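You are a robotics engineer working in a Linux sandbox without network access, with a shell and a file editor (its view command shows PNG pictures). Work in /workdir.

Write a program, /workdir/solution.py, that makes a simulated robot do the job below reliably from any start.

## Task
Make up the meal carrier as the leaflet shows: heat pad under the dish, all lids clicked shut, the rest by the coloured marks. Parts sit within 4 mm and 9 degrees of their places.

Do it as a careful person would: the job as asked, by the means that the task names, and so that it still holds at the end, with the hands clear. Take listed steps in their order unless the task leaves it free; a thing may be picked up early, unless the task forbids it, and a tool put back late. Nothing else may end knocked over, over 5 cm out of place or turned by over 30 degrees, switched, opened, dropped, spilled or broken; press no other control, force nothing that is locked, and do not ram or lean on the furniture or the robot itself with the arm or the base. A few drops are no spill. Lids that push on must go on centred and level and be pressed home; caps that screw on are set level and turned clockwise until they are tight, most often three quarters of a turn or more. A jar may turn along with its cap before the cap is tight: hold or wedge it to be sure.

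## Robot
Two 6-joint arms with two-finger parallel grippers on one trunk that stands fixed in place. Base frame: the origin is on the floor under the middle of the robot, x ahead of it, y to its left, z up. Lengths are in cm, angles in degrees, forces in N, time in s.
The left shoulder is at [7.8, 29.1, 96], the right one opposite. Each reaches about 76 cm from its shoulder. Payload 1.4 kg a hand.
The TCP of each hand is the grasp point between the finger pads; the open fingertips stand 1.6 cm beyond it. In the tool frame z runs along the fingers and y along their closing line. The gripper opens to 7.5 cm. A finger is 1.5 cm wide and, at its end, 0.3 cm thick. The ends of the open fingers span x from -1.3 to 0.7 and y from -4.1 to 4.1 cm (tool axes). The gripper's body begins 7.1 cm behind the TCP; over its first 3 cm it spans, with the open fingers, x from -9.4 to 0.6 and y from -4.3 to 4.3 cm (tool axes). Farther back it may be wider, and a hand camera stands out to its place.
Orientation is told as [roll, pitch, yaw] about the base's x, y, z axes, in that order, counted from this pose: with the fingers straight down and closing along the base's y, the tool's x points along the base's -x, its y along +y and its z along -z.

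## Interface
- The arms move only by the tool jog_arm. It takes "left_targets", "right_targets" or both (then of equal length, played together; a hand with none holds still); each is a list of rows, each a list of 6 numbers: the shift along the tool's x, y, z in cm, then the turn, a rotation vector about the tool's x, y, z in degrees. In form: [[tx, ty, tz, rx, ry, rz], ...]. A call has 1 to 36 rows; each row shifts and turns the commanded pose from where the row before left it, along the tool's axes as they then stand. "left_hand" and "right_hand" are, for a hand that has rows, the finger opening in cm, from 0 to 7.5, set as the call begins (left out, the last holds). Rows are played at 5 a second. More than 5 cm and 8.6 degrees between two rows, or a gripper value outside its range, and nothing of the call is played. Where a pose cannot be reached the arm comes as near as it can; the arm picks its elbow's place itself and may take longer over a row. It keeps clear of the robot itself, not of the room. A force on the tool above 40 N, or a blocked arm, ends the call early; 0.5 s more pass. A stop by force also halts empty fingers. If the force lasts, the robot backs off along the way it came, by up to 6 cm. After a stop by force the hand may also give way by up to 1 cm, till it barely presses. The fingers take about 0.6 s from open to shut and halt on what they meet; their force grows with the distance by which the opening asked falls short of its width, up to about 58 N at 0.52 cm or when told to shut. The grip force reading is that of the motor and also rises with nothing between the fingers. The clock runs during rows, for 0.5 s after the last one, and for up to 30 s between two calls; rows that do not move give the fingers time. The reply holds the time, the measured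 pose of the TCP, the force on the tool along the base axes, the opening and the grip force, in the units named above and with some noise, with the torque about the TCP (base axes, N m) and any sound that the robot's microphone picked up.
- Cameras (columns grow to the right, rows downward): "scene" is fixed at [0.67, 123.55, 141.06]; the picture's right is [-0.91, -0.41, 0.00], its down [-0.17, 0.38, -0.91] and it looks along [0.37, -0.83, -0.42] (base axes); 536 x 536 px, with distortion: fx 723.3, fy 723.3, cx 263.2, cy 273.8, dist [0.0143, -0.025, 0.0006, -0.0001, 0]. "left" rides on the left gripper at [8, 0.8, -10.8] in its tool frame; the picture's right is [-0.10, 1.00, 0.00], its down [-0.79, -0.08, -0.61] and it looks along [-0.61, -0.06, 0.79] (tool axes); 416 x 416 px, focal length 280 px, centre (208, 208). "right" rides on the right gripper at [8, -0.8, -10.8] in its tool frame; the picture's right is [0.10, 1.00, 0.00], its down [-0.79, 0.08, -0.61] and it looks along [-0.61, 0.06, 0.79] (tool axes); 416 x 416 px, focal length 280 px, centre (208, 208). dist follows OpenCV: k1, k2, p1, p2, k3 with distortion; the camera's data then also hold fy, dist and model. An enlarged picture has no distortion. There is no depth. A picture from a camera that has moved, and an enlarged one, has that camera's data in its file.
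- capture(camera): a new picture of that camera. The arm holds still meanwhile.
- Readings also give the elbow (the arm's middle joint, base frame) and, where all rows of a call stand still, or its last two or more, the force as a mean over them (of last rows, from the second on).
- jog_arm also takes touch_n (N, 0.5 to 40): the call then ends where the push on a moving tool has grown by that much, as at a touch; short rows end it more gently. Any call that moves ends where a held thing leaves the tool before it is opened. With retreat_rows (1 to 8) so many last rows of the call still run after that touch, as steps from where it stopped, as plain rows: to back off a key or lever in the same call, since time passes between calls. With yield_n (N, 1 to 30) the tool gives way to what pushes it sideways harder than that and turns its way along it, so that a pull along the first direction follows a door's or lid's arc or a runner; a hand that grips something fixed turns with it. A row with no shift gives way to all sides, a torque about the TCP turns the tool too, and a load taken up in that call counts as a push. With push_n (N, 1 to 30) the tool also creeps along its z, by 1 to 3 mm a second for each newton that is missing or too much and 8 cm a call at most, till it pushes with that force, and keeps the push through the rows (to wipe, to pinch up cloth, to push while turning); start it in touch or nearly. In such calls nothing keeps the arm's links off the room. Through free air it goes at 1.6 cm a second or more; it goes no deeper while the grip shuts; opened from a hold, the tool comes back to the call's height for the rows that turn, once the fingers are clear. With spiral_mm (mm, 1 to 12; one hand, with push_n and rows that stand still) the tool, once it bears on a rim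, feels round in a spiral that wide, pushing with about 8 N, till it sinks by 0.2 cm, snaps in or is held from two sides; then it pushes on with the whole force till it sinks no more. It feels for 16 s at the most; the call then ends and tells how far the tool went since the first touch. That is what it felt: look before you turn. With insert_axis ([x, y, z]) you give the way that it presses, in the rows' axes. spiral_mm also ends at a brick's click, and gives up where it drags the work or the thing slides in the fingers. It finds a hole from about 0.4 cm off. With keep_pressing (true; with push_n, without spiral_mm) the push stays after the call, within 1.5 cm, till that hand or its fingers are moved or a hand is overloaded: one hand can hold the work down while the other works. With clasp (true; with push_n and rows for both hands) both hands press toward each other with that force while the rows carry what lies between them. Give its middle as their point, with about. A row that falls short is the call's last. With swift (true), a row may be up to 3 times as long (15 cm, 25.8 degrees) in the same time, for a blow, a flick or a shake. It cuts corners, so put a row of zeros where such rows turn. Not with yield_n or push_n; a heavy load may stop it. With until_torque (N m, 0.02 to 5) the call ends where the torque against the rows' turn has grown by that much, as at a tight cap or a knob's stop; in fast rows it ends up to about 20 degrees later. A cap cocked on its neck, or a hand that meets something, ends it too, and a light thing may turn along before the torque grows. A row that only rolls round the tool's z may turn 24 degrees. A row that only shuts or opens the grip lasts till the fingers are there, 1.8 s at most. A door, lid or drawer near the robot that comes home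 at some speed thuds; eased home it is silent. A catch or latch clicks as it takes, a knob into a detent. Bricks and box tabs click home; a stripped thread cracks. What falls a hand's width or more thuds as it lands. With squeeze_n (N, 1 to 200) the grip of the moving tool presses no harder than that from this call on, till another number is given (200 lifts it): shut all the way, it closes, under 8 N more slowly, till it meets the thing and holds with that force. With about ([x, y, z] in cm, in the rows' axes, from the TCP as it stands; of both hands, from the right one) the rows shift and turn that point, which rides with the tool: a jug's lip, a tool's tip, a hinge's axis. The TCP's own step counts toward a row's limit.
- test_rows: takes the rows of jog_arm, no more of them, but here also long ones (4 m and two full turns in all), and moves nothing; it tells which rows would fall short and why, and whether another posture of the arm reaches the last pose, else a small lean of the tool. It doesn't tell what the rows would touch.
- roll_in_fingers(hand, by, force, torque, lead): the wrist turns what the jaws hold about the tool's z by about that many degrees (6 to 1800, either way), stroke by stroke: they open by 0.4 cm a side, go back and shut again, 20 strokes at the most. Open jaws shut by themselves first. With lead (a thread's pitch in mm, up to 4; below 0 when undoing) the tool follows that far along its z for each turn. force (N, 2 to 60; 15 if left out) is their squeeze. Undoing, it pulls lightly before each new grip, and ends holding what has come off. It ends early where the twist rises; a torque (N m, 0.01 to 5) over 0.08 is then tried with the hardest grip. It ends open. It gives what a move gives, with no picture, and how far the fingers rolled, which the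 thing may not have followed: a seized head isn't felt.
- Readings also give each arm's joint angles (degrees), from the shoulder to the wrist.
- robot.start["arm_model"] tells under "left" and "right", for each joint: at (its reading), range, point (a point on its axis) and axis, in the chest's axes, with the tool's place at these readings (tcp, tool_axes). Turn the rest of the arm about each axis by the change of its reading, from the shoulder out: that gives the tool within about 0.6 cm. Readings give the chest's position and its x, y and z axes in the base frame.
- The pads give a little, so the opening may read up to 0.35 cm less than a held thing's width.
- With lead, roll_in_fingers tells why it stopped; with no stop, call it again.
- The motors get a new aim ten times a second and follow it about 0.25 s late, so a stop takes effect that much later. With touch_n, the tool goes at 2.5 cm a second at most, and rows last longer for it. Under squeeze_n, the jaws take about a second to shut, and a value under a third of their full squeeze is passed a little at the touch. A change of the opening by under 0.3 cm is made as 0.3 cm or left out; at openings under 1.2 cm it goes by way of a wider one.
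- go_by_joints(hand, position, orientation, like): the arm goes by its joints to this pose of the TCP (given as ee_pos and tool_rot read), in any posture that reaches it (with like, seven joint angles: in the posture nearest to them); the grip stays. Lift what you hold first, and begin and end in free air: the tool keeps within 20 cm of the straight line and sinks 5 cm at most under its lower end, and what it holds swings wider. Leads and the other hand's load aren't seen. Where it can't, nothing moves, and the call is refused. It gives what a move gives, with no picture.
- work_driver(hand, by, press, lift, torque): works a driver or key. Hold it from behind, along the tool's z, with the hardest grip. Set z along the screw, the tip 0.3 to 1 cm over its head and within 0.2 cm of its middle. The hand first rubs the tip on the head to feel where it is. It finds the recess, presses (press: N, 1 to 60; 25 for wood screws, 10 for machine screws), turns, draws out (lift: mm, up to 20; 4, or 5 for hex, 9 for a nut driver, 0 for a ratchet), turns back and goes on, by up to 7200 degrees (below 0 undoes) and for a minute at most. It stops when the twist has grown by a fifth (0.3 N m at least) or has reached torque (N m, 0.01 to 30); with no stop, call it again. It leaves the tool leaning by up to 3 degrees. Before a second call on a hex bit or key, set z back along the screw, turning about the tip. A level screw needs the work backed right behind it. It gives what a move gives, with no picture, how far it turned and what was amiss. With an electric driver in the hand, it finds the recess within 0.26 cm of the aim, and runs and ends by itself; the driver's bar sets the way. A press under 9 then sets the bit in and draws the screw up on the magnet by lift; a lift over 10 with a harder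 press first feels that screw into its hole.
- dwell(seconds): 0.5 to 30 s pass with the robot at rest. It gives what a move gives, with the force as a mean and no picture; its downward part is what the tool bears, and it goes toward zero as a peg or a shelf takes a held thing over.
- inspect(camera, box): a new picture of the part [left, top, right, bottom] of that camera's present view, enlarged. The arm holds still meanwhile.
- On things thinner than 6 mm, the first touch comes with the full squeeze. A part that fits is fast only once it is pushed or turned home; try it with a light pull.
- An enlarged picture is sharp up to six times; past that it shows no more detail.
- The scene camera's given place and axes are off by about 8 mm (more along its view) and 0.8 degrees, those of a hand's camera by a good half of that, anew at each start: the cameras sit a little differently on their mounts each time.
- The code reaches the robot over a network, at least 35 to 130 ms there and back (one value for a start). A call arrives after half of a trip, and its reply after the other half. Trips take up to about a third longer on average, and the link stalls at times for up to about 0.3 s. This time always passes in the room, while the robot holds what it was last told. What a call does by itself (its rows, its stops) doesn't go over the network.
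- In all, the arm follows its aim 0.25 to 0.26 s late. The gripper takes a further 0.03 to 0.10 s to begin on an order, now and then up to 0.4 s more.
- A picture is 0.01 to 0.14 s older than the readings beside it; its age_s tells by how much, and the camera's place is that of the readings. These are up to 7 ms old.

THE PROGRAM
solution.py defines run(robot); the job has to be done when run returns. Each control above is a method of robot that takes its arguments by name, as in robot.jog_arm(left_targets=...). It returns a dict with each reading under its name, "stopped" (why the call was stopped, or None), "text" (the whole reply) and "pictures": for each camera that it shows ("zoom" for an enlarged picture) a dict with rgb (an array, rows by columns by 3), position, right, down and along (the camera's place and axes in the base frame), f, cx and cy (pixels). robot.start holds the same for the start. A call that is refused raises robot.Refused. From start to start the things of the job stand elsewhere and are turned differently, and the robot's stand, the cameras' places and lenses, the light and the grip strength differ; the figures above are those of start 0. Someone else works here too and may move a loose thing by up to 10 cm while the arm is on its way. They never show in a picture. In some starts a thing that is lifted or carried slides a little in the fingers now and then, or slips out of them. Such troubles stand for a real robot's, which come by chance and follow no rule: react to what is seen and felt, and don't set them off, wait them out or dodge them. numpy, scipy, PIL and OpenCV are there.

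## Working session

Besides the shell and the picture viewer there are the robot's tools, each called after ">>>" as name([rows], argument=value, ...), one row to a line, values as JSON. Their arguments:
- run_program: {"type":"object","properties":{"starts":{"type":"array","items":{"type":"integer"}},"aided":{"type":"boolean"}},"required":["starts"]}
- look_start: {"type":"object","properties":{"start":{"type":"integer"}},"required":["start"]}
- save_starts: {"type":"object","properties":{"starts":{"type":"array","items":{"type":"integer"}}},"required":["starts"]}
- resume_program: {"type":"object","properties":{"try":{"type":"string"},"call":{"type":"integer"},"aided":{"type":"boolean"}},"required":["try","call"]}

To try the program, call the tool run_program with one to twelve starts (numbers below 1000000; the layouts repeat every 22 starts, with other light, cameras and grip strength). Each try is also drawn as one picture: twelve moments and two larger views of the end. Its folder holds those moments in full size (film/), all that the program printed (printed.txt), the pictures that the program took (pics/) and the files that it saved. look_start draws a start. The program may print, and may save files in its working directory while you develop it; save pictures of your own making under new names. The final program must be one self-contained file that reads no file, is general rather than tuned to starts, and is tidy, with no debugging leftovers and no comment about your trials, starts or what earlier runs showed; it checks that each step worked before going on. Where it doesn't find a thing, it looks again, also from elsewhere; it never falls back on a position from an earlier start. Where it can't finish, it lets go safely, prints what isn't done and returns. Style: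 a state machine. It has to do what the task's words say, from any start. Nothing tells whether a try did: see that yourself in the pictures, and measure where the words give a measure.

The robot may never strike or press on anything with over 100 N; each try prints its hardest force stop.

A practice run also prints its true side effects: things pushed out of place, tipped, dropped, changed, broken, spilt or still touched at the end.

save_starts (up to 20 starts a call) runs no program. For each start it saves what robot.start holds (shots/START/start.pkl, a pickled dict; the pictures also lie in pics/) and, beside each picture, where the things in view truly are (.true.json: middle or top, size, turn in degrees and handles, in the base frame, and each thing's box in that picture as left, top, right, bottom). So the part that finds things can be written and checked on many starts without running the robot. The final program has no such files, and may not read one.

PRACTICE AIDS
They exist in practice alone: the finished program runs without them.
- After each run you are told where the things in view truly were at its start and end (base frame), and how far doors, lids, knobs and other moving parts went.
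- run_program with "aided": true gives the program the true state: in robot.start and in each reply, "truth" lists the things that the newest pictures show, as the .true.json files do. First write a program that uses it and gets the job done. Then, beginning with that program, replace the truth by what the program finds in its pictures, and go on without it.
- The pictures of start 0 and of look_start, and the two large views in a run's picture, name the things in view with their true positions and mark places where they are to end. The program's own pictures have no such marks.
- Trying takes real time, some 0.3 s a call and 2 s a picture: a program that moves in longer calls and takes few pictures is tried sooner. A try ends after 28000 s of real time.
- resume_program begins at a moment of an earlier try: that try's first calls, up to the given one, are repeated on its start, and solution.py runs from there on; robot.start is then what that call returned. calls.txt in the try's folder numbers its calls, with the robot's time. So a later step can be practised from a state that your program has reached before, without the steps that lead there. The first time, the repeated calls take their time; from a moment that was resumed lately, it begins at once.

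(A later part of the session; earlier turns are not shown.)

```bash
cd /workdir && cat src/i_job.py
```

```text
# ---------------------------------------------------------------- the job

FINGERTIP = shift(0.6, 0, 1.6)
SEARCH_PLACES = [(x, y) for y in (-34, 34, -16, 16, 0) for x in (6, -8)]


def loose_about(pose, pivot, *deviations):
    """The covariance of a pose that may shift along the pivot's axes and turn about them."""
    lever = np.kron(np.eye(2), pivot[:3, :3])
    lever[:3, 3:] = np.radians(np.cross(pivot[:3, :3].T, pose[:3, 3] - pivot[:3, 3])).T
    return lever @ spread(*deviations) @ lever.T


class Job:
    """The state machine. Each state is a method that returns the next one."""

    def __init__(self, robot):
        self.world = World(robot)
        self.arm = self.part = self.transfer = self.held = self.source = self.goal = None
        self.misses = self.reviews = 0
        self.surveyed = False

    def use(self, arm):
        if self.arm not in (None, arm):
            self.world.park(self.arm)
        self.arm = arm

    def survey(self):
        world, sightings = self.world, []
        for arm in world.arms:
            world.calibrate(arm)
            sightings.append(world.survey(arm, world.survey_views(arm)))
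            world.park(arm)
        world.calibrate_side()
        world.recognise(sightings)
        lids = [part for part in world.parts if part.name == "snap lid" and part.pose is not None]
        for lid, pose in zip(lids, sorted((lid.pose for lid in lids), key=lambda pose: pose[1, 3])):
            lid.pose = pose
        self.surveyed = True
        return self.choose

    def choose(self):
        part = self.part = next((part for part in self.world.parts if not part.done), None)
        if part is None:
            return self.review
        if part.pose is None:
            return self.find
        part.tries += 1
        if part.tries > 8:
            raise Unfinished("the %s could not be put in" % part.name)
        self.transfer = self.world.plan(part)
        self.use(self.transfer.arm)
        return self.approach

    def find(self):
        """Looks for the part round its last place, and then all over the table."""
        part, world = self.part, self.world
        places = list(SEARCH_PLACES)
        if part.last_place is not None:
            places = sorted(places + [part.last_place], key=lambda place: np.linalg.norm(part.last_place - place))
        for place in places:
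            self.use(world.nearest_arm(place))
            views = world.views_on(self.arm, place)
            for gone in world.missing([other for other in world.parts if not other.done], views):
                gone.lose()
            for stand in world.missing([other.stand for other in world.parts if other.stand], views):
                stand.pose = None
            world.recognise([(views, world.on_floor(grid(*place, 13, 13)))], (LEVEL, ASKEW))
            if part.pose is not None:
                return self.choose
        raise Unfinished("the %s was not found" % part.name)

    def lost(self):
        self.part.lose()
        return self.choose

    def grasp_pose(self):
        grip = self.transfer.grip
        return best_turn(self.arm, self.part, self.part.pose, grip.pose, grip.opening, self.world.things(), 5)[1] @ grip.pose

    def approach(self):
        """Looks at the part from just above it."""
        arm, part, grip = self.arm, self.part, self.transfer.grip
        above = shift(z=part.height - grip.hold.height + 1.6) @ self.grasp_pose()
        arm.follow(route(arm, above, self.world.things()), grip=grip.opening)
        view, expected = self.world.look(arm), part.pose
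        fit = locate(part, expected, LEVEL, [view], self.world.things())
        if fit.quality < 0.5:
            return self.lost
        part.pose = fit.pose
        if part.in_seat() and (part.snapped or not part.snaps):
            part.done = True
        moved = np.linalg.norm(difference(fit.pose, expected)[:3]) + np.linalg.norm(difference(arm.tool, above)[:2]) / 3
        return self.choose if part.done or moved > 1.0 else self.grasp

    def grasp(self):
        arm, part, grip = self.arm, self.part, self.transfer.grip
        goal = self.grasp_pose()
        over = shift(z=part.height - grip.hold.height + 0.8) @ goal
        arm.follow(arm.path(arm.tool, over, 1.0) + arm.path(over, shift(z=0.1) @ goal, 1.0))
        arm.settle(TIP, goal @ TIP, 0.15, (-0.12, 0.22))
        self.held = inverse(arm.tool) @ goal @ inverse(grip.settled)
        self.held[1, 3] = inverse(grip.settled)[1, 3]
        self.source = arm.tool @ self.held
        arm.shut(part.squeeze)
        return self.lift if self.grips_well() else self.let_go

    def grips_well(self):
        width = self.transfer.grip.hold.width
        return 0.7 * width - 0.05 < self.arm.width < width + 0.5

    def see_held(self, views, twist=0, lean=0):
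        """Measures how the part sits in the fingers; says whether it is there."""
        frame = self.arm.tool
        for slack in (1, 2):
            loose = loose_about(frame @ self.held, frame @ TIP, 0.3, 0.1, 0.3, 2 + twist / 3 + lean / 2, 5, 3 + twist / 2)
            loose[2, 2] += 0.5 ** 2
            fit = locate(self.part, frame @ self.held, slack ** 2 * loose, views, self.world.things())
            if fit.quality > 0.45:
                self.held, self.part.pose = inverse(frame) @ fit.pose, fit.pose
                return True
        return False

    def lift(self):
        arm, part, grip = self.arm, self.part, self.transfer.grip
        clear = part.stand.height if part.stand else 0
        for height in np.arange(0.8, clear + 0.5, 0.8):
            arm.creep(self.held, shift(z=height) @ self.source)
        for height in (2.5, 4.5):
            arm.move(shift(z=clear + height) @ self.source @ inverse(self.held), 1.2)
            part.pose = arm.tool @ self.held
            if self.see_held([self.world.look(arm)], abs(grip.twist), abs(grip.lean)):
                self.misses, arm.heard = 0, ""
                return self.carry
        return self.put_back

    def hover(self, pose, height):
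        """Takes the held part to above a pose."""
        goal = shift(z=height + 0.8 + SLIDE) @ pose @ inverse(self.held)
        self.arm.follow(route(self.arm, goal, self.world.things(self.part), thing_cloud(self.part, self.held)))
        self.part.pose = self.arm.tool @ self.held

    def put_back(self):
        """Sets down what the hand holds where it was taken."""
        self.goal = self.source
        self.hover(self.source, self.part.stand.height if self.part.stand else 0)
        self.lower()
        return self.let_go

    def let_go(self):
        self.part.pose, self.held = self.arm.tool @ self.held, None
        self.arm.release(self.transfer.grip.opening)
        self.arm.rise(self.part.height + 1)
        return self.lost

    def carry(self):
        arm, part, transfer = self.arm, self.part, self.transfer
        self.goal = best_turn(arm, part, transfer.target, inverse(self.held), arm.width + 0.8,
                              self.world.things(part), transfer.depth + 2)[1]
        self.hover(self.goal, transfer.depth)
        return self.aim

    def aim(self):
        """Measures the part against its seat, and brings it just above that."""
        arm, part, transfer, world = self.arm, self.part, self.transfer, self.world
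        part.pose = arm.tool @ self.held
        views = world.look_twice(arm, part.pose[:3, 3])
        if not self.see_held(views):
            return self.back_out
        if np.linalg.norm(difference(self.goal, part.pose)[:2]) > 2.5:
            return self.back_out
        if transfer.depth and part.host is not world.carrier:
            host = locate(part.host, part.host.pose, spread(0.2, 0.2, 0.03, 0.2, 0.2, 1.5), views, world.things())
            if host.quality > 0.5:
                self.goal = host.pose @ inverse(part.host.pose) @ self.goal
                part.host.pose = host.pose
        for rim in sorted({transfer.depth, transfer.entry}, reverse=True):
            tolerance = 0.06 if rim == transfer.entry > 0 else 0.25
            arm.settle(self.held, shift(z=rim) @ self.goal, tolerance, (0.2, 0.65), self.turning())
        return self.insert

    def back_out(self):
        """Draws the part up for a new try."""
        self.misses += 1
        self.arm.rise(max(self.transfer.depth + 1.2 - self.height(), 0.5))
        return self.carry if self.misses < 4 else self.put_back

    def turning(self):
        return self.part.bound if self.part.period else 0

    def height(self):
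        return (self.arm.tool @ self.held)[2, 3] - self.goal[2, 3]

    def lower(self, careful=math.inf):
        """Goes down till the part stops; in short steps while it is higher than `careful`."""
        while self.height() > 0.08:
            step = min(0.8 if self.height() > careful else 1.6, self.height() + 0.3)
            if self.arm.creep(self.held, shift(z=self.height() - step) @ self.goal, self.turning()) > -0.15:
                break

    def insert(self):
        """Enters by the shoulder alone, whose way is sure, and goes on down till the part stops."""
        arm, entry = self.arm, self.transfer.entry
        for _ in range(3):
            if self.height() > entry - 0.12:
                arm.follow(arm.q + np.outer((0.5, 1), arm.slant(self.held)[1]) * (self.height() - entry + 0.35), False)
        if self.height() < entry + 0.1:
            self.lower(entry - 1)
        if self.part.snaps and entry:
            return self.press if self.height() < 0.55 else self.back_out
        return self.release if self.height() < 0.3 else self.back_out

    def push_home(self, carried):
        """Presses harder and harder till the lid clicks."""
        for force in (18, 27, 34):
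            if "snap" not in self.arm.heard:
                self.arm.press(carried, force)
        self.part.snapped = "snap" in self.arm.heard

    def press(self):
        self.push_home(self.held)
        return self.release

    def release(self):
        arm, part = self.arm, self.part
        part.pose, self.held = arm.tool @ self.held, None
        arm.release(self.transfer.grip.hold.width + 0.9)
        arm.rise(part.height - self.transfer.grip.hold.height + 1.8)
        return self.check

    def check(self):
        """Looks whether the part has come to rest where it should."""
        part = self.part
        views, things = self.world.look_twice(self.arm, part.pose[:3, 3]), self.world.things()
        seated = Fit(part, self.goal, spread(0.2, 0.2, 0.1 if part.snaps else 0.04, 0.3, 0.3, 2), views, things,
                     (6, 4, 3, 2, 2, 2), upright(part.pose, self.goal[2, 3]))
        free = seated if seated.quality > 0.75 else locate(part, part.pose, ASKEW / 4, views, things)
        best = seated if seated.quality > 0.8 * free.quality else free
        if best.quality < 0.45 and not part.snapped:
            return self.lost
        part.pose = best.pose if best.quality > 0.45 else self.goal
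        part.done = part.snapped or part.in_seat() and not part.snaps
        return self.tamp if part.in_seat() and not part.done else self.choose

    def tamp(self):
        """Presses a lid that lies in place with both fingertips, to either side of its middle."""
        arm, part = self.arm, self.part
        goal = arm.tool @ FINGERTIP
        goal[:3, 3] = apply(part.pose, (0, 0, part.solids[0].high))
        arm.stay(1, grip=3.0)
        arm.settle(FINGERTIP, goal, 0.12, (0.1, 0.6))
        arm.creep(FINGERTIP, shift(z=-0.3) @ goal)
        self.push_home(FINGERTIP)
        arm.rise(3)
        part.done = part.snapped
        return self.choose

    def recover(self):
        """Goes on after a stopped move."""
        if not self.surveyed:
            raise Unfinished("a move of the survey was stopped")
        if self.part:
            self.part.stops.append(self.arm.hand)
        if self.held is None:
            return self.choose
        self.part.snapped = self.part.snaps and "snap" in self.arm.heard
        if self.part.snapped:
            return self.release
        self.arm.stay(3)
        return self.back_out if self.grips_well() else self.let_go

    def review(self):
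        """Looks over the whole carrier once more."""
        world = self.world
        self.reviews += 1
        for place in ((2, 8), (2, -9)) if self.reviews < 3 else ():
            self.use(world.nearest_arm(place))
            for part in world.missing([part for part in world.parts if not part.snaps], world.views_on(self.arm, place)):
                part.lose()
        return self.finish if all(part.done for part in world.parts) else self.choose

    def finish(self):
        self.use(None)

    def give_up(self):
        if self.held is not None:
            self.put_back()()
        return self.finish


def run(robot):
    job = Job(robot)
    state, stops, failed = job.survey, 0, False
    while state:
        try:
            state = state()
        except (Interrupted, Unfinished, robot.Refused) as trouble:
            stops += 1
            if failed:
                job.arm and job.arm.release(OPEN)
                break
            failed = not isinstance(trouble, Interrupted) or stops > 20
            state = job.give_up if failed else job.recover
            if failed:
                print("Stopped: %s." % trouble)
    left = [part.name for part in job.world.parts if not part.done]
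    print("Not done: %s." % ", ".join(left) if left else "The carrier is made up.")
```

```bash
cd /workdir && cat src/d_kin.py src/e_joints.py src/f_arm.py
```

```text
# ---------------------------------------------------------------- the arms

class Kinematics:
    """One arm in the robot's base frame.

    Its six angles are azimuth, shoulder, elbow, wrist pitch, wrist yaw and roll,
    counted alike for the left and the right arm.
    """
    MOVING = [0, 1, 3, 4, 5, 6]
    ZERO = np.array([0, 0, 0, 0, 90.0, 0])

    def __init__(self, model, chest):
        point = np.array(model["point"])[self.MOVING] + chest
        axis = np.array(model["axis"])[self.MOVING]
        side = np.sign(axis[0, 2])
        self.sign = np.array([side, 1, 1, 1, -side, side])
        self.low, self.high = np.sort([self.angles(r) for r in np.transpose(model["range"])], axis=0)
        self.shoulder = shift(point[0, 0], point[0, 1], point[1, 2])
        self.offset = np.linalg.norm((point[1] - point[0])[:2])
        self.upper = np.linalg.norm(point[2] - point[1])
        self.fore = np.linalg.norm(point[3] - point[2])
        bend = math.acos((point[2] - point[1]) @ (point[3] - point[2]) / self.upper / self.fore)
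        self.straight = self.angles(model["at"])[2] - math.degrees(bend)
        wrist = point[4] - axis[4] * ((point[4] - point[3]) @ axis[4])
        self.link = np.linalg.norm(wrist - point[3])
        self.tool = np.array(model["tool_axes"]) @ (np.array(model["tcp"]) + chest - wrist)

    def angles(self, reading):
        return self.sign * (np.array(reading)[self.MOVING] - self.ZERO)

    def reading(self, q):
        return np.insert(self.sign * q + self.ZERO, 2, 0).tolist()

    def forward(self, q):
        upper, fore = math.radians(q[1]), math.radians(q[1] + q[2] - self.straight)
        reach = self.offset + self.upper * math.sin(upper) + self.fore * math.sin(fore)
        height = self.upper * math.cos(upper) + self.fore * math.cos(fore)
        return (self.shoulder @ turn("z", q[0]) @ shift(reach, 0, height) @ turn("y", q[1] + q[2] + q[3] - 180)
                @ shift(z=-self.link) @ turn("x", q[4]) @ FINGERS_DOWN @ turn("z", q[5]) @ shift(*self.tool))

    def backward(self, pose):
        """The angles for a pose of the TCP; a pose that is too far gives a straight elbow."""
        wrist = apply(pose, -self.tool) - self.shoulder[:3, 3]
        azimuth = math.degrees(math.atan2(wrist[1], wrist[0]))
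        m = turn("z", -azimuth) @ pose @ FINGERS_DOWN
        pitch, yaw = math.atan2(m[0, 2], m[2, 2]), -math.asin(np.clip(m[1, 2], -1, 1))
        roll = -math.atan2(m[1, 0], m[1, 1])
        reach = math.hypot(wrist[0], wrist[1]) - self.offset + self.link * math.sin(pitch)
        height = wrist[2] + self.link * math.cos(pitch)
        cos = (reach ** 2 + height ** 2 - self.upper ** 2 - self.fore ** 2) / (2 * self.upper * self.fore)
        bend = math.acos(np.clip(cos, -1, 1))
        upper = math.atan2(reach, height) - math.atan2(self.fore * math.sin(bend), self.upper + self.fore * math.cos(bend))
        shoulder, elbow = math.degrees(upper), math.degrees(bend) + self.straight
        return np.array([azimuth, shoulder, elbow, 180 + math.degrees(pitch) - shoulder - elbow,
                         math.degrees(yaw), math.degrees(roll)])

    def limited(self, q, room):
        low = np.maximum(self.low, np.where(np.arange(6) == 2, self.straight + 2, -math.inf))
        return np.clip(q, low + room, self.high - room)

    def margin(self, q):
        """How far the nearest joint is from its end, or the elbow from being straight."""
        return min(np.min(q - self.low), np.min(self.high - q), q[2] - self.straight - 6)


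def slopes(function, values):
    """How the pose that the function gives changes with each of its values."""
    pose = function(values)
    columns = []
    for step in np.eye(len(values)) * 1e-3:
        moved = function(values + step)
        spin = moved[:3, :3] @ pose[:3, :3].T
        columns.append(np.r_[moved[:3, 3] - pose[:3, 3], np.degrees([spin[2, 1], spin[0, 2], spin[1, 0]])])
    return np.transpose(columns) * 1e3


def read_pose(reply, hand):
    roll, pitch, yaw = reply[hand + "_tool_rot"]
    return shift(*reply[hand + "_ee_pos"]) @ turn("z", yaw) @ turn("y", pitch) @ turn("x", roll) @ FINGERS_DOWN


def camera_pose(picture):
    pose = shift(*picture["position"])
    pose[:3, :3] = Rotation.from_matrix(np.c_[picture["right"], picture["down"], picture["along"]]).as_matrix()
    return pose


SHOULDER, ELBOW, WRIST = 1, 2, [3, 4, 5]


class Interrupted(Exception):
    """The robot has stopped a move: the hand met something, or lost what it held."""


class Joints:
    """Drives one arm by its joint angles and makes up for their friction.

    A joint at rest stays put while its command is within a band, `sag` +- `friction` from its reading.
    """
    BACKLASH = np.array([0.13, 0, 0, 0, 0, 0])
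    STIFFNESS = np.array([1.4, 1.4, 1.4, 0.17, 0.17, 0.17])  # N m a degree

    def __init__(self, robot, hand):
        self.robot, self.hand = robot, hand
        self.kin = Kinematics(robot.start["arm_model"][hand], np.array(robot.start["chest position"]))
        self.sag = self.unloaded_sag = np.array([0, 0.05, -0.7, 0.35, 0, 0])
        self.friction = np.array([0.35, 1.75, 1.0, 1.15, 1.15, 0.9])
        self.sag_doubt = np.full(6, 0.3)
        self.breakaway = {1: np.full(6, 0.2), -1: np.full(6, 0.2)}
        self.command = self.q = self.kin.backward(read_pose(robot.start, hand))
        self.sliding = np.zeros(6), np.zeros(6)
        self.heard = ""
        self.take(robot.start)

    def take(self, reply):
        """Keeps the readings of a reply; the TCP's place refines the rounded joint angles."""
        q = self.kin.angles(reply[self.hand + "_joint angles"])
        weight = np.array([100, 100, 100, 25, 25, 25])
        a = slopes(self.kin.forward, q) * weight[:, None]
        miss = difference(read_pose(reply, self.hand), self.kin.forward(q)) * weight
        self.note(q + np.linalg.solve(a.T @ a + np.eye(6) * 1000, a.T @ miss))
        self.width = reply[self.hand + "_grip_width"]
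        self.force = np.array(reply.get(self.hand + "_mean force", reply[self.hand + "_ft_force"]))

    def note(self, motors):
        self.motors = motors
        self.q = np.clip(self.q, motors - self.BACKLASH, motors + self.BACKLASH)

    def relaxed(self, q, command):
        """The command in the middle of each joint's band; a joint with backlash keeps its command."""
        return np.where(self.BACKLASH > 0, command, q + self.sag)

    def rows_to(self, start, goal):
        """Rows from one command to another, each with the command at its end."""
        row = difference(inverse(self.kin.forward(start)) @ self.kin.forward(goal), np.eye(4))
        if np.linalg.norm(row[:3]) < 4.8 and np.linalg.norm(row[3:]) < 8.3:
            return [(row.round(5).tolist(), goal)]
        return self.rows_to(start, (start + goal) / 2) + self.rows_to((start + goal) / 2, goal)

    def play(self, commands, grip=None, **options):
        """Plays the commanded joint angles, one a row, or more rows where the step is too long."""
        commands = [self.command] + [self.kin.limited(command, 0.5) for command in commands]
        rows = [row for start, goal in zip(commands, commands[1:]) for row in self.rows_to(start, goal)]
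        if grip is not None:
            options[self.hand + "_hand"] = float(np.clip(grip, 0, OPEN))
        for first in range(0, len(rows), 36):
            batch = rows[first:first + 36]
            reply = self.robot.jog_arm(**{self.hand + "_targets": [row for row, _ in batch]}, **options)
            self.command = batch[-1][1]
            self.take(reply)
            self.heard += reply["text"]
            if reply["stopped"] or "out of reach" in reply["text"]:
                self.back_off(0.8 if reply["stopped"] else 0)
                raise Interrupted(reply["stopped"] or "a pose was out of reach")

    def stay(self, rows, **options):
        self.play([self.command] * rows, **options)

    def shut(self, squeeze):
        """Closes the fingers on a thing, whose weight will then change the sag."""
        for _ in range(6):
            before = self.width
            self.stay(1, grip=0, squeeze_n=squeeze)
            if before - self.width < 0.05:
                break
        self.unloaded_sag, self.sag_doubt = self.sag, self.sag_doubt + [0, 0.4, 0.4, 0.3, 0.1, 0.1]

    def release(self, opening):
        self.sag, self.sag_doubt = self.unloaded_sag, self.sag_doubt + 0.1
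        self.play([self.relaxed(self.q, self.command)] * 3, grip=opening)

    def back_off(self, height):
        """After a call that has changed the robot's commanded pose: rises, and makes that pose known again."""
        start = self.kin.forward(self.motors)
        row = (0.75 * start[2, :3]).tolist() + [0, 0, 0]
        for _ in range(10):
            if self.kin.forward(self.motors)[2, 3] >= start[2, 3] + height:
                break
            self.take(self.robot.jog_arm(**{self.hand + "_targets": [row] * 2}))
        command = self.kin.limited(self.motors + self.sag, 0.5)
        pose = self.kin.forward(command)
        angles = Rotation.from_matrix((pose @ FINGERS_DOWN)[:3, :3]).as_euler("xyz", degrees=True)
        with contextlib.suppress(self.robot.Refused):
            self.take(self.robot.go_by_joints(hand=self.hand, position=pose[:3, 3].tolist(),
                                              orientation=angles.tolist(), like=self.kin.reading(command)))
        self.command = command

    def follow(self, path, learn=True, **options):
        """Moves the links through the joint angles of the path; each motor leads by its friction."""
        commands, way, run, anchor = [], np.zeros(6), np.zeros(6), self.q
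        start, lead = self.q, self.command - self.q
        for q in path:
            step = np.where(np.abs(q - anchor) > 0.06, q - anchor, 0)
            turned = (step != 0) & (np.sign(step) != way)
            way = np.where(turned, np.sign(step), way)
            run = np.where(turned, 0, run) + np.abs(step)
            lead = np.where(turned, self.sag + way * (self.friction + self.BACKLASH), lead)
            if not commands:
                commands.append(anchor + lead)
            commands.append(q + lead)
            anchor = anchor + step
        last = commands[-1]
        self.play(commands + [last] * 2 + [self.relaxed(path[-1], last)], **options)
        self.sag_doubt = np.hypot(self.sag_doubt, 0.004 * np.linalg.norm(path[-1] - start))
        self.sliding = last - self.motors, way * (run > 0.35)
        if learn:
            self.learn()

    def learn(self):
        """Corrects the bands of the joints that were sliding at the end of the last move."""
        lag, way = self.sliding
        miss = np.clip(lag - self.sag - way * self.friction, -0.6 - 2 * self.sag_doubt, 0.6 + 2 * self.sag_doubt)
        variance = np.minimum(self.sag_doubt ** 2 + 0.02, 0.5)
        gain = np.abs(way) * variance / (variance + 0.08)
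        self.sag = self.sag + gain * miss
        self.friction = np.clip(self.friction + 0.3 * way * (1 - gain) * miss, 0.15, 3)
        self.sag_doubt = np.sqrt(variance * (1 - gain))

    def tap(self, step):
        """Makes a very small step: the command leaves the band for a moment only."""
        way = np.sign(step) * (np.abs(step) > 0.06)
        start, middle = self.q, self.relaxed(self.q + step * np.abs(way), self.command)
        breakaway = np.where(way > 0, self.breakaway[1], self.breakaway[-1])
        pulse = self.relaxed(start, self.command) + way * (self.friction + breakaway + np.abs(step) / 0.8)
        self.play([pulse, pulse, middle, middle])
        went = (self.q - start) * way
        short = np.where(went < 0.03, np.maximum(np.abs(step), 0.3), np.abs(step) - went)
        for sign, values in self.breakaway.items():
            values += 0.7 * np.clip(short, -0.5, 0.5) * (way == sign)


class Arm(Joints):
    """An arm that knows where its hand truly is.

    A Kalman filter, fed by the carrier's edges in the hand camera's pictures, holds what
    the readings miss: offsets, gains and sag of the joints, the place of the arm's base
    in the world, that of the fingers on the wrist, and a rest that is valid near the last picture.
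    """
    BASE, HAND, LOCAL, STRETCH = slice(15, 21), slice(21, 27), slice(27, 33), slice(33, 39)
    DOUBT = np.array([2.5] * 6 + [0.15] * 6 + [0.5] * 3 + [3, 3, 3, 0.1, 0.1, 5]
                     + [0.06, 0.06, 0.06, 0.4, 0.4, 0.4] + [0.07, 0.07, 0.07, 0.15, 0.15, 0.15] + [0.5] * 6)

    def __init__(self, robot, hand):
        super().__init__(robot, hand)
        self.given_mount = inverse(read_pose(robot.start, hand)) @ camera_pose(robot.start["pictures"][hand])
        self.mount = self.given_mount
        self.side = 1 if hand == "left" else -1
        self.base = np.eye(4)
        start = read_pose(robot.start, hand)
        self.rest = start if self.side * start[1, 3] > 35 else hand_pose((26, self.side * 29, 104), 0, 20)
        self.partner = None
        self.errors = np.zeros(len(self.DOUBT))
        self.covariance = np.diag(self.DOUBT ** 2)
        self.seen_at = self.q
        self.picture, self.balance = None, np.ones(3)

    def kept(self, q):
        return math.exp(-np.linalg.norm(q - self.seen_at) / 20)

    def tool_at(self, q, errors=None):
        """The true pose of the TCP in the world at these joint angles."""
        errors = self.errors if errors is None else errors
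        upper, fore, hand = np.sin(np.radians(np.cumsum(q[1:4]) - [0, self.kin.straight, 0]))
        bent = q + errors[:6] + errors[6:12] * (q - [0, 45, 60, 55, 0, 0]) / 50
        bent[1:4] += errors[12:15] * [upper + fore - 1.7, fore - 1, hand - 0.35]
        bent[:3] += errors[self.STRETCH].reshape(3, 2) @ np.maximum([32, 22] - (q[2] - self.kin.straight) * np.ones(2), 0) / 10
        pose = nudged(np.eye(4), errors[self.BASE]) @ self.base @ self.kin.forward(bent)
        return nudged(pose, errors[self.LOCAL] * self.kept(q)) @ nudged(np.eye(4), errors[self.HAND])

    @property
    def tool(self):
        return self.tool_at(self.q)

    def solve(self, goal, rounds=4):
        nominal = inverse(self.base) @ goal
        for _ in range(rounds):
            q = self.kin.backward(nominal)
            nominal = self.kin.forward(q) @ inverse(self.tool_at(q)) @ goal
        return self.kin.backward(nominal)

    def nearest(self, goal):
        """The joint angles for the goal, which is drawn toward the shoulder if it is too far."""
        inward = (self.base @ self.kin.shoulder)[:2, 3] - goal[:2, 3]
        for step in np.linspace(0, 0.4, 60):
            q = self.solve(shift(*(step * inward)) @ goal, 2)
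            if q[2] - self.kin.straight > 9:
                break
        return self.kin.limited(self.solve(shift(*(step * inward)) @ goal), 3)

    def path(self, start, goal, speed):
        """Joint angles along a straight line that starts and ends gently, at about `speed` cm a row."""
        (first, from_yaw), (last, to_yaw) = (split_yaw(pose) for pose in (start, goal))
        step = difference(last, first)
        length = max(np.linalg.norm(step[:3]), np.linalg.norm(step[3:]) / 2, abs(to_yaw - from_yaw) / 2)
        shares = np.linspace(0, 1, int(1.2 * length / speed) + 3)[1:]
        path = []
        for share in shares - 0.08 * np.sin(2 * np.pi * shares):
            pose = nudged(first, share * step)
            path.append(self.nearest(nudged(pose, [0, 0, 0, 0, 0, from_yaw + share * (to_yaw - from_yaw)])))
        return path

    def move(self, goal, speed=3.0):
        self.follow(self.path(self.tool, goal, speed))

    def rise(self, height):
        self.move(shift(z=height) @ self.tool, 1.2)

    def joint_step(self, carried, goal, joints, turning=0.0):
        """The step of the given joints that brings a carried frame to the goal; its lean matters least."""
        weight = np.array([1, 1, 1, 0.03, 0.03, 0.002 + 0.017 * turning])
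        a = slopes(lambda q: self.tool_at(q) @ carried, self.q) * weight[:, None] * np.isin(range(6), joints)
        miss = difference(goal, self.tool @ carried) * weight
        return np.linalg.solve(a.T @ a + 1e-4 * np.eye(6), a.T @ miss)

    def slant(self, carried):
        """How a carried frame moves for each cm that the shoulder alone lowers it, and the shoulder's step for that."""
        motion = slopes(lambda q: self.tool_at(q) @ carried, self.q)[:3, SHOULDER]
        return motion / -motion[2], np.eye(6)[SHOULDER] / -motion[2]

    def settle(self, carried, goal, tolerance, heights, turning=0.0):
        """Brings a carried frame to within `heights` above the goal, and to where the shoulder alone would take
        it to the goal. Its yaw is judged at the distance `turning`."""
        for _ in range(12):
            way, _ = self.slant(carried)
            height = (self.tool @ carried)[2, 3] - goal[2, 3]
            level = heights[0] <= height <= heights[1]
            target = shift(*(-way * (height if level else np.mean(heights)))) @ goal
            miss = difference(target, self.tool @ carried)
            off = max(math.hypot(*miss[:2]), abs(math.radians(miss[5])) * turning)
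            if level and off < tolerance:
                break
            if math.hypot(*miss[:2]) > 0.7 or abs(miss[2]) > 0.7 or np.linalg.norm(miss[3:]) > 4:
                self.move(target @ inverse(carried), 1.0)
            elif level:
                step = self.joint_step(carried, target, WRIST + [SHOULDER], turning)
                self.tap(step * np.isin(range(6), WRIST))
            else:
                self.tap(self.joint_step(carried, target, WRIST + [SHOULDER], turning))

    def creep(self, carried, goal, turning=0.0):
        """A short move of a carried frame without the first joint; says how far it went up."""
        start = (self.tool @ carried)[2, 3]
        count = int(abs(goal[2, 3] - start) / 0.5) + 3
        step = self.joint_step(carried, goal, WRIST + [SHOULDER, ELBOW], turning)
        self.follow(np.linspace(self.q, self.q + step, count)[1:], learn=False)
        went = (self.tool @ carried)[2, 3] - start
        if went / (goal[2, 3] - start) > 0.5:
            self.learn()
        return went

    def press(self, carried, force):
        """Pushes straight down at a carried frame for a moment: each joint's command leads by its share of the load."""
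        levers = np.degrees(slopes(lambda q: self.tool_at(q) @ carried, self.q)[2]) / 100
        rest = self.relaxed(self.q, self.command)
        shares = np.r_[0.1:1:10j, 1, 1, 1, 0.7, 0.4, 0.2, 0, 0]
        self.play(rest - np.outer(shares, force * levers / self.STIFFNESS))

    def photograph(self):
        self.picture = self.robot.capture(camera=self.hand)["pictures"][self.hand]
        self.note(self.kin.backward(camera_pose(self.picture) @ inverse(self.given_mount)))
        kept = np.ones(len(self.errors))
        kept[self.LOCAL] = 0.9 * self.kept(self.q)
        self.errors *= kept
        self.covariance = self.covariance * np.outer(kept, kept) + np.diag((1 - kept ** 2) * self.DOUBT ** 2)
        self.seen_at = self.q
        return self.view()

    def view(self):
        """The last picture, with the camera's pose as it is known now."""
        view = View(self.picture, self.tool @ self.mount, self.balance)
        self.mask(view, finger_pieces(self.width), 7)
        return view

    def mask(self, view, pieces, border):
        frame = self.tool
        for piece in pieces:
            view.cover(apply(frame, piece), border)

    def rebase(self, change):
        """Takes over a change of the world frame."""
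        known = nudged(np.eye(4), self.errors[self.BASE])
        self.base = inverse(known) @ change @ known @ self.base

    def register(self, view, carrier, others, reaches=(5, 3, 2, 2)):
        """Corrects the arm's model and the view's pose by the carrier's edges, if they fit."""
        frame = self.tool
        lever = -np.eye(6)
        lever[:3, 3:] = np.radians(np.cross(frame[:3, 3], np.eye(3)))
        effect = lever @ slopes(lambda errors: self.tool_at(self.q, errors), self.errors)
        expected = effect @ self.covariance @ effect.T
        fit = Fit(carrier, np.eye(4), expected, [view], others, reaches)
        if fit.hits >= 40 and fit.quality > 0.55:
            gain = self.covariance @ effect.T @ np.linalg.inv(expected)
            start, goal = self.errors, inverse(fit.pose) @ frame
            for _ in range(3):
                miss = lever @ difference(goal, self.tool) + effect @ (self.errors - start)
                self.errors = start + gain @ miss
            self.covariance = self.covariance - gain @ (expected - fit.covariance) @ gain.T
            view.pose = self.tool @ self.mount
        return fit

    def find_fingers(self, pictures):
        """Measures where the camera sits on the hand; in the mean of the pictures only the fingers stay sharp."""
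        mean = dict(pictures[0], rgb=np.mean([picture["rgb"] for picture in pictures], axis=0))
        view = View(mean, self.mount, np.ones(3))
        fit = Fit(make_fingers(), np.eye(4), spread(0.5, 0.5, 0.5, 0.4, 0.4, 0.4), [view],
                  reaches=(26, 18, 12, 8, 5, 3, 2, 2))
        if fit.quality > 0.6:
            self.mount = inverse(fit.pose) @ self.mount
        return fit.quality > 0.6


def hand_pose(position, yaw, tilt, lean=0.0):
    """With tilt the fingers point forward; lean turns their closing line out of the level."""
    return shift(*position) @ turn("z", yaw) @ turn("y", -tilt) @ turn("x", lean) @ FINGERS_DOWN


def split_yaw(pose):
    """A hand's pose turned back to yaw zero, and its yaw."""
    yaw = math.degrees(math.atan2(-pose[0, 1], pose[1, 1]))
    return nudged(pose, [0, 0, 0, 0, 0, -yaw]), yaw
```

```bash
cd /workdir && cat src/g_plan.py src/h_world.py
```

```text
# ---------------------------------------------------------------- planning

@lru_cache(maxsize=None)
def hand_cloud(opening):
    """Balls (x, y, z, radius) that cover the hand, in the tool frame."""
    balls = []
    for z in np.r_[1.6:-2:-0.45, -2.5:-7:-0.8]:
        back, front, thick = (np.interp(-z, -FINGER_CUTS[:, 0], FINGER_CUTS[:, k]) for k in (1, 2, 3))
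        for x in np.linspace(back, front, int((front - back) / 0.8) + 2):
            balls += [(x, side * (opening / 2 + y), z, 0.05 * max(-z, 0)) for side in (1, -1) for y in (0, thick)]
    rail = max(4.3, opening / 2 + 2.6)
    for x in np.linspace(-9.9, 0.9, 9):
        balls += [(x, y, -6.8, 0.6) for y in np.linspace(-rail, rail, 9)] + [(x, y, -9, 0.6) for y in (-rail, rail)]
    balls += [(-4.4, 0, z, 4.2) for z in range(-12, -24, -3)]
    balls += [(x, 0, -12.9, 2.2) for x in (1, 3, 5, 7)] + [(9.2, y, -12.4, 2.1) for y in (-0.9, 0.9)]
    return np.array(balls)


def thing_cloud(thing, pose):
    """Balls that cover a thing which has the given pose."""
    rims = [np.linspace(solid.corners[:52:3], solid.corners[-52::3], int(solid.high - solid.low) + 2)
            for solid in thing.solids if not isinstance(solid, Loaf)] or [thing.solids[0].corners[::5]]
    points = apply(pose, np.vstack([rim.reshape(-1, 3) for rim in rims]))
    return np.c_[points, np.zeros(len(points))]


def gaps(balls, pose, things):
    """How far the balls, carried by the pose, are from the table and from each solid near them."""
    points, radii = apply(pose, balls[:, :3]), balls[:, 3]
    result = [np.min(points[:, 2] - radii) - TABLE]
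    for thing in things:
        near = np.linalg.norm(points - thing.pose[:3, 3], axis=1) - radii < thing.bound + 2
        if near.any():
            local = apply(inverse(thing.pose), points[near])
            result += [np.min(solid.distance(local) - radii[near]) for solid in thing.solids]
    return np.array(result)


SLIDE = 1.0  # room for a load that slides down in the fingers


def route(arm, goal, things, load=None):
    """The lowest clear way of the hand and its load to the goal: up, across and down."""
    start, balls = arm.tool, hand_cloud(round(arm.width + 0.4, 1))
    if load is not None:
        sunk = load - np.r_[SLIDE * start[2, :3], 0]
        balls = np.vstack([balls, load, sunk])
    for level in np.arange(min(start[2, 3], goal[2, 3], 22), 24, 1.5):
        first, last = (shift(z=max(level - pose[2, 3], 0)) @ pose for pose in (start, goal))
        across = arm.path(first, last, 3.0)
        probes = [arm.nearest(first)] + [q for a, b in zip([arm.nearest(first)] + across, across) for q in ((a + b) / 2, b)]
        if all(gaps(balls, arm.tool_at(q), things).min() > 1.3 for q in probes):
            break
    up = arm.path(start, first, 2.0) if first[2, 3] > start[2, 3] + 0.1 else []
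    down = arm.path(last, goal, 2.0) if last[2, 3] > goal[2, 3] + 0.1 else []
    return up + across + down


TIP = shift(0.3, 0, 1.6)


class Grip:
    """The TCP's pose on a part, with the cost of its oddities. A twist turns the part as the fingers shut."""

    def __init__(self, hold, yaw, tilt, twist=0, lean=0, slide=0):
        self.hold, self.twist, self.lean = hold, twist, lean
        height = hold.height + 0.36 * math.sin(math.radians(tilt)) + 0.015 * abs(lean)
        place = apply(turn("z", yaw), (slide, 0, height)) + (*hold.at, 0)
        self.pose = hand_pose(place, yaw - twist, tilt, lean) @ inverse(TIP)
        self.settled = hand_pose(place, yaw, tilt, lean) @ inverse(TIP)
        self.opening = min(hold.width / math.cos(math.radians(twist)) + 0.04 * abs(twist) + 1.7, OPEN - 0.1)
        self.cost = ((tilt - 20) / 45) ** 2 + (twist / 12) ** 2 + abs(lean) / 10 + abs(slide) / 8


def grips(part):
    for hold in part.holds:
        for yaw, tilt in itertools.product(hold.yaws or (0,), range(0, 46, 5)):
            yield Grip(hold, yaw, tilt)
            if hold.slide and tilt >= 20:
                for twist, lean in itertools.product(range(-25, 26, 5), (-8, 0, 8)):
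                    yield Grip(hold, yaw, tilt, twist, lean, hold.slide)


def turns(part):
    """The turns after which the part looks the same."""
    return [turn("z", yaw) for yaw in range(0, 360, part.period or 10)]


def pose_cost(arm, tool, opening, things, rise):
    """How awkward a pose of the hand is: near the end of its reach, twisted, or close to things."""
    q = arm.solve(tool, 1)
    margin = min(arm.kin.margin(q), arm.kin.margin(arm.solve(shift(z=rise) @ tool, 1)))
    if margin < 2:
        return math.inf
    crowding = np.exp(-np.maximum(gaps(hand_cloud(round(opening, 1)), tool, things), -2) / 0.3).sum()
    crowding += math.exp((16 - np.linalg.norm((tool - arm.base @ arm.partner.rest)[:2, 3])) / 2.5)
    return 1.5 * math.exp(-margin / 7) + (q[4] / 60) ** 2 + (q[5] / 200) ** 2 + 2 * crowding


def best_turn(arm, part, pose, grip_pose, opening, things, rise):
    """Of the part's like poses, the one that suits the hand best, with its cost."""
    things = [thing for thing in things if np.linalg.norm(thing.pose[:2, 3] - pose[:2, 3]) < thing.bound + 22]
    outward = pose[:2, 3] - (arm.base @ arm.kin.shoulder)[:2, 3]
    options = [(math.inf, pose)]
    for like in turns(part):
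        tool = pose @ like @ grip_pose
        if (tool[1, 1] * outward[0] - tool[0, 1] * outward[1]) / np.linalg.norm(outward) > -0.5:
            options.append((pose_cost(arm, tool, opening, things, rise), pose @ like))
    return min(options, key=lambda option: option[0])


class Transfer:
    """The best way for one arm to take a part from one pose to another."""

    def __init__(self, arm, part, source, target, things, depth):
        self.arm, self.target, self.cost = arm, target, math.inf
        self.depth, self.entry = depth, min(depth, part.entry)
        standing = copy.copy(part)
        standing.pose = source
        for grip in sorted(grips(part), key=lambda grip: grip.cost):
            if grip.cost > self.cost:
                break
            take, _ = best_turn(arm, part, source, grip.pose, grip.opening, things + [standing], 5)
            if grip.cost + take < self.cost:
                put, _ = best_turn(arm, part, target, grip.settled, grip.hold.width + 0.8, things, depth + 2)
                if grip.cost + take + put < self.cost:
                    self.cost, self.grip = grip.cost + take + put, grip


# ---------------------------------------------------------------- what is where

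class Unfinished(Exception):
    """The job can't go on."""


SPARE_SPOTS = [shift(*ROUND_POCKETS[name][1]) for name in ("jam", "butter")]
LEVEL = spread(0.6, 0.6, 0.05, 0.2, 0.2, 8)
STILL = spread(0.15, 0.15, 0.05, 0.5, 0.5, 2)
ASKEW = spread(0.6, 0.6, 0.5, 10, 10, 8)


def grid(x, y, half_x, half_y, step=0.3):
    return np.mgrid[x - half_x:x + half_x:step, y - half_y:y + half_y:step, 0:1].reshape(3, -1).T


class World:
    """The arms, the things on the table, and the looking that keeps their poses up to date."""

    def __init__(self, robot):
        self.arms = [Arm(robot, "left"), Arm(robot, "right")]
        self.arms[0].partner, self.arms[1].partner = self.arms[::-1]
        self.side = SideCamera(robot)
        self.carrier = make_carrier()
        self.parts = make_parts(self.carrier)
        self.trays = [make_tray(), make_tray()]
        self.leaflet = make_leaflet()

    def things(self, *but):
        stands = [part.stand for part in self.parts if part.stand]
        return [thing for thing in [self.carrier, self.leaflet] + self.trays + stands + self.parts
                if thing.pose is not None and thing not in but]

    def colour_balance(self, views):
        """The gains that give the carrier's top its known grey in these views."""
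        top = grid(0, 0, 12, 17, 1)
        top = top[self.carrier.distance(top - (0, 0, 0.7)) < -0.69]
        pixels = [view.project(top) for view in views]
        greys = [look_up(view.rgb, spots)[look_up(view.free, spots) > 0.9] for view, spots in zip(views, pixels)]
        return np.array(GREY) / np.median(np.vstack(greys), axis=0)

    def find_carrier(self, arm):
        """Sets the arm's place in the world from its picture of the whole carrier; says whether it was one."""
        view = arm.view()
        ahead = view.pose[:2, 3] + 22 * view.pose[:2, 2] / np.linalg.norm(view.pose[:2, 2])
        guess = search_carrier(view, ahead, (arm.base @ arm.kin.shoulder)[2, 3] - np.arange(6, 27, 2))
        fit = Fit(self.carrier, guess, spread(2, 2, 2, 4, 4, 4), [view], reaches=(12, 9, 6, 4, 3, 2))
        if fit.hits < 250 or fit.quality < 0.6:
            return False
        arm.rebase(inverse(upright(fit.pose, fit.pose[2, 3])))
        return arm.register(arm.view(), self.carrier, [], (16, 12, 9, 6, 4, 3, 2, 2)).quality > 0.6

    def calibrate(self, arm):
        """Measures the camera's mount, the arm's place and errors, and the camera's colour cast."""
        side = arm.side
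        pictures = [arm.robot.start["pictures"][arm.hand]]
        for y, yaw, tilt in ((28, 0, 10), (12, -20, 15), (0, -30, 15), (-10, -35, 15), (20, -10, 25), (5, -20, 5)):
            arm.move(hand_pose((35, side * y, 100), side * yaw, tilt))
            arm.photograph()
            pictures.append(arm.picture)
            if len(pictures) > 2 and arm.find_fingers(pictures) and self.find_carrier(arm):
                break
        else:
            raise Unfinished("the carrier was not found")
        views = []
        for x, y, z, yaw, tilt, lean in ((-4, 10, 13, -15, 15, 0), (3, 6, 11, -25, 32, 0), (-3, -4, 11, -35, 20, 8),
                                         (-7, 5, 11, -80, 8, 0), (-2, 12, 13, -65, 22, -8), (-6, 2, 13, 10, 10, 0)):
            arm.move(hand_pose((x, side * y, z), side * yaw, tilt, side * lean))
            view = arm.photograph()
            if arm.register(view, self.carrier, [], (14, 9, 6, 4, 3, 2, 2, 2)).quality > 0.55:
                views.append(view)
        for bend in (27, 19, 11):
            poses = [hand_pose((x, side * 20, 10), side * -65, 25) for x in np.arange(-10, 16, 0.2)]
            arm.move(min(poses, key=lambda pose: abs(arm.solve(pose, 1)[ELBOW] - arm.kin.straight - bend)))
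            arm.register(arm.photograph(), self.carrier, [], (16, 12, 9, 6, 4, 3, 2, 2))
        if len(views) < 3:
            raise Unfinished("the %s arm could not be calibrated" % arm.hand)
        arm.balance = self.colour_balance(views)

    def side_view(self, place, size):
        view = self.side.enlarge(place, size)
        for arm in self.arms:
            arm.mask(view, finger_pieces(arm.width) + HAND_PIECES, int(250 / size))
        return view

    def calibrate_side(self):
        """Measures the side camera's place and colour cast."""
        self.side.pose = self.arms[0].base @ self.side.pose
        for size in (52, 80):
            view = self.side_view((0, 0, 0), size)
            fit = Fit(self.carrier, search_carrier(view, (0, 0), np.arange(-3, 4)), spread(3, 3, 3, 3, 3, 3), [view],
                      reaches=(14, 10, 7, 5, 3, 2, 2, 2))
            if fit.quality > 0.55:
                view.pose = self.side.pose = inverse(fit.pose) @ self.side.pose
                self.side.balance = self.colour_balance([view])
                return
        raise Unfinished("the scene camera does not show the carrier")

    def follow_carrier(self, pose):
        """Makes the carrier's new pose the world frame; what is not on it stays behind."""
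        change = inverse(pose)
        for thing in self.things(self.carrier):
            if np.any(np.abs(thing.pose[:2, 3]) > (13, 18)):
                thing.pose = change @ thing.pose
        for arm in self.arms:
            arm.rebase(change)
        self.side.pose = change @ self.side.pose

    def seek_carrier(self):
        """Looks with the side camera whether the carrier has been moved."""
        view = self.side_view((0, 0, 0), 64)
        others = [part for part in self.parts if part.done]
        stayed, moved = (Fit(self.carrier, guess, LEVEL, [view], others, (10, 7, 5, 3, 2, 2))
                         for guess in (np.eye(4), search_carrier(view, (0, 0), [0])))
        best = moved if moved.hits > 1.2 * stayed.hits else stayed
        if best.quality > 0.45:
            self.follow_carrier(upright(best.pose, 0))

    def look(self, arm):
        """A view from the hand."""
        view = arm.photograph()
        fit = arm.register(view, self.carrier, self.things(), (8, 6, 4, 3, 2, 2))
        if fit.count > 120 and fit.quality < 0.45:
            self.seek_carrier()
            view = arm.view()
            arm.register(view, self.carrier, self.things(), (16, 12, 8, 6, 4, 3, 2, 2))
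        return view

    def look_twice(self, arm, place):
        """A view from the hand, and one from the side on a place over the carrier."""
        near, side = self.look(arm), self.side_view(place, 24)
        fit = Fit(self.carrier, np.eye(4), spread(0.1, 0.1, 0.02, 0.02, 0.02, 0.2), [side], self.things(), (6, 4, 2, 2))
        if fit.hits > 60 and fit.quality > 0.45:
            side.pose = self.side.pose = inverse(fit.pose) @ self.side.pose
        return [near, side]

    def nearest_arm(self, place):
        return min(self.arms, key=lambda arm: np.linalg.norm((arm.base @ arm.kin.shoulder)[:2, 3] - place))

    def views_on(self, arm, place):
        """Views from above on the table round a place."""
        outward = np.asarray(place[:2]) - (arm.base @ arm.kin.shoulder)[:2, 3]
        views = []
        for swing, back, tilt in ((30, 6, 15), (0, 13, 8), (-35, 6, 15)):
            yaw = math.degrees(math.atan2(outward[1], outward[0])) + arm.side * swing
            position = apply(shift(*place[:2]) @ turn("z", yaw), (-min(back, np.linalg.norm(outward) - 26), 0, 16))
            arm.follow(route(arm, hand_pose(position, yaw, tilt), self.things()), grip=OPEN)
            views.append(self.look(arm))
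        return views

    def survey_views(self, arm):
        views = []
        for x, y, z, yaw, tilt in ((-10, 30, 16, 0, 3), (0, 29, 15, 10, 20), (3, 38, 15, 0, 22), (-3, 36, 15, -45, 15)):
            arm.move(hand_pose((x, arm.side * y, z), arm.side * yaw, tilt))
            views.append(self.look(arm))
        return views

    def park(self, arm):
        """Takes the arm out of the other's way, and out of the side camera's view."""
        arm.follow(route(arm, arm.base @ arm.rest, self.things()))

    def on_floor(self, places):
        """The places, each at the height of what a thing would stand on there."""
        places = np.c_[places[:, :2], np.full(len(places), TABLE)]
        for floor, height in [(tray, TRAY_FLOOR) for tray in self.trays] + [(self.carrier, 0)]:
            if floor.pose is not None:
                local, body = np.abs(apply(inverse(floor.pose), places)), floor.solids[0]
                places[(local[:, 0] < body.half_x) & (local[:, 1] < body.half_y), 2] = height
        return places

    def is_free(self, thing, pose):
        """Whether no known part is in the way of the thing at this pose."""
        if thing in self.trays:
            return True
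        balls = thing_cloud(thing, pose)
        balls = np.vstack([balls, (balls + balls.mean(axis=0)) / 2])
        others = self.things(self.carrier, self.leaflet, thing, *self.trays, *thing.belongings())
        return all(other.distance(balls[:, :3]).min() > -0.35 for other in others)

    def confirm(self, thing, guess, covariance, views):
        """A thing's pose by views whose own poses are only roughly known, and how well they show it."""
        others, corners = self.things(), apply(guess, thing.solids[0].corners)
        showing = [view for view in views if look_up(view.free, view.project(corners)).mean() > 0.15]
        pose = Fit(thing, guess, covariance, showing, others, (5, 3, 3)).pose
        fits = [Fit(thing, pose, spread(0.2, 0.2, 0.1, 0.3, 0.3, 2), [view], others, (4, 2)) for view in showing]
        return pose, sum(fit.hits for fit in fits), sum(fit.count for fit in fits)

    def claim(self, thing, views, places, covariances=(LEVEL,)):
        """The pose at which the views show the thing best, with its merit; that is 0 where they don't show it."""
        claims, tried = [(0, None)], []
        yaws = np.arange(-thing.period / 2, thing.period / 2, min(10, 40 / thing.bound)) if thing.period else [0]
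        found = search(thing, views, places, [turn("z", yaw) for yaw in yaws], self.things())
        for score, guess in found:
            if score < found[0][0] / 2 or len(tried) == 4:
                break
            if any(np.linalg.norm(guess[:3, 3] - place) < 1.5 for place in tried) or not self.is_free(thing, guess):
                continue
            tried.append(guess[:3, 3])
            for covariance in covariances:
                pose, hits, count = self.confirm(thing, guess, covariance, views)
                quality = hits / max(count, 40) - 0.1 * (covariance is not LEVEL)
                if quality > 0.55 and score * quality > 0.04:
                    claims.append((score * quality, pose))
        return max(claims, key=lambda claim: claim[0])

    def claim_part(self, part, sightings, covariances):
        """A part's best claim; it stands in its holder as long as that has not been found elsewhere."""
        thing, foot, seats = part, 0, []
        if part.stand and part.stand.pose is None:
            thing = Thing(part.name, part.solids + part.stand.solids, part.lines + part.stand.lines, tint=part.tint)
            foot = part.stand.solids[0].low
        elif part.tries:
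            seats = [(part.host.pose @ part.seat)[:3, 3]] + ([part.stand.pose[:3, 3]] if part.stand else [])
        return max((self.claim(thing, views, np.vstack([places - (0, 0, foot)] + seats), covariances)
                    for views, places in sightings), key=lambda claim: claim[0])

    def recognise(self, sightings, covariances=(LEVEL,)):
        """Finds the parts that have no pose, the surest first. A sighting is some views and the places they show."""
        while True:
            claims = {part: self.claim_part(part, sightings, covariances) for part in self.parts if part.pose is None}
            found = False
            for part, (merit, pose) in sorted(claims.items(), key=lambda item: -item[1][0]):
                if merit and self.is_free(part, pose):
                    part.pose, found = pose, True
                    if part.stand and part.stand.pose is None:
                        part.stand.pose = pose.copy()
            if not found:
                return

    def missing(self, parts, views):
        """Those of the parts that the views should show and don't."""
        counts = {part: self.confirm(part, part.pose, STILL, views)[1:] for part in parts if part.pose is not None}
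        return [part for part, (hits, count) in counts.items() if count > 80 and hits < 0.35 * count]

    def survey(self, arm, views):
        """Finds the tray on the arm's side, and gives the sighting of it."""
        tray = self.trays[self.arms.index(arm)]
        tray.pose = None
        tray.pose = self.claim(tray, views, grid(0, arm.side * 34, 7, 6, 0.4) + (0, 0, TABLE))[1]
        return views, self.on_floor(grid(0, arm.side * 35, 17, 16))

    def plan(self, part):
        """The next move for a part: into its seat, or to a spare spot from which it can be put there."""
        things, seat = self.things(part), part.host.pose @ part.seat

        def best(source, target, depth):
            ways = [Transfer(arm, part, source, target, things, depth) for arm in self.arms]
            return min(ways, key=lambda way: way.cost + 1.5 * part.stops.count(way.arm.hand))

        transfer = best(part.pose, seat, part.depth)
        spots = [spot for spot in SPARE_SPOTS if self.is_free(part, spot)]
        if transfer.cost > 3.5 and spots and not part.period and not part.stand:
            first = best(part.pose, spots[0], 0)
            if first.cost + best(spots[0], seat, part.depth).cost + 0.5 < transfer.cost:
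                return first
        if transfer.cost == math.inf:
            raise Unfinished("the %s is out of reach" % part.name)
        return transfer
```

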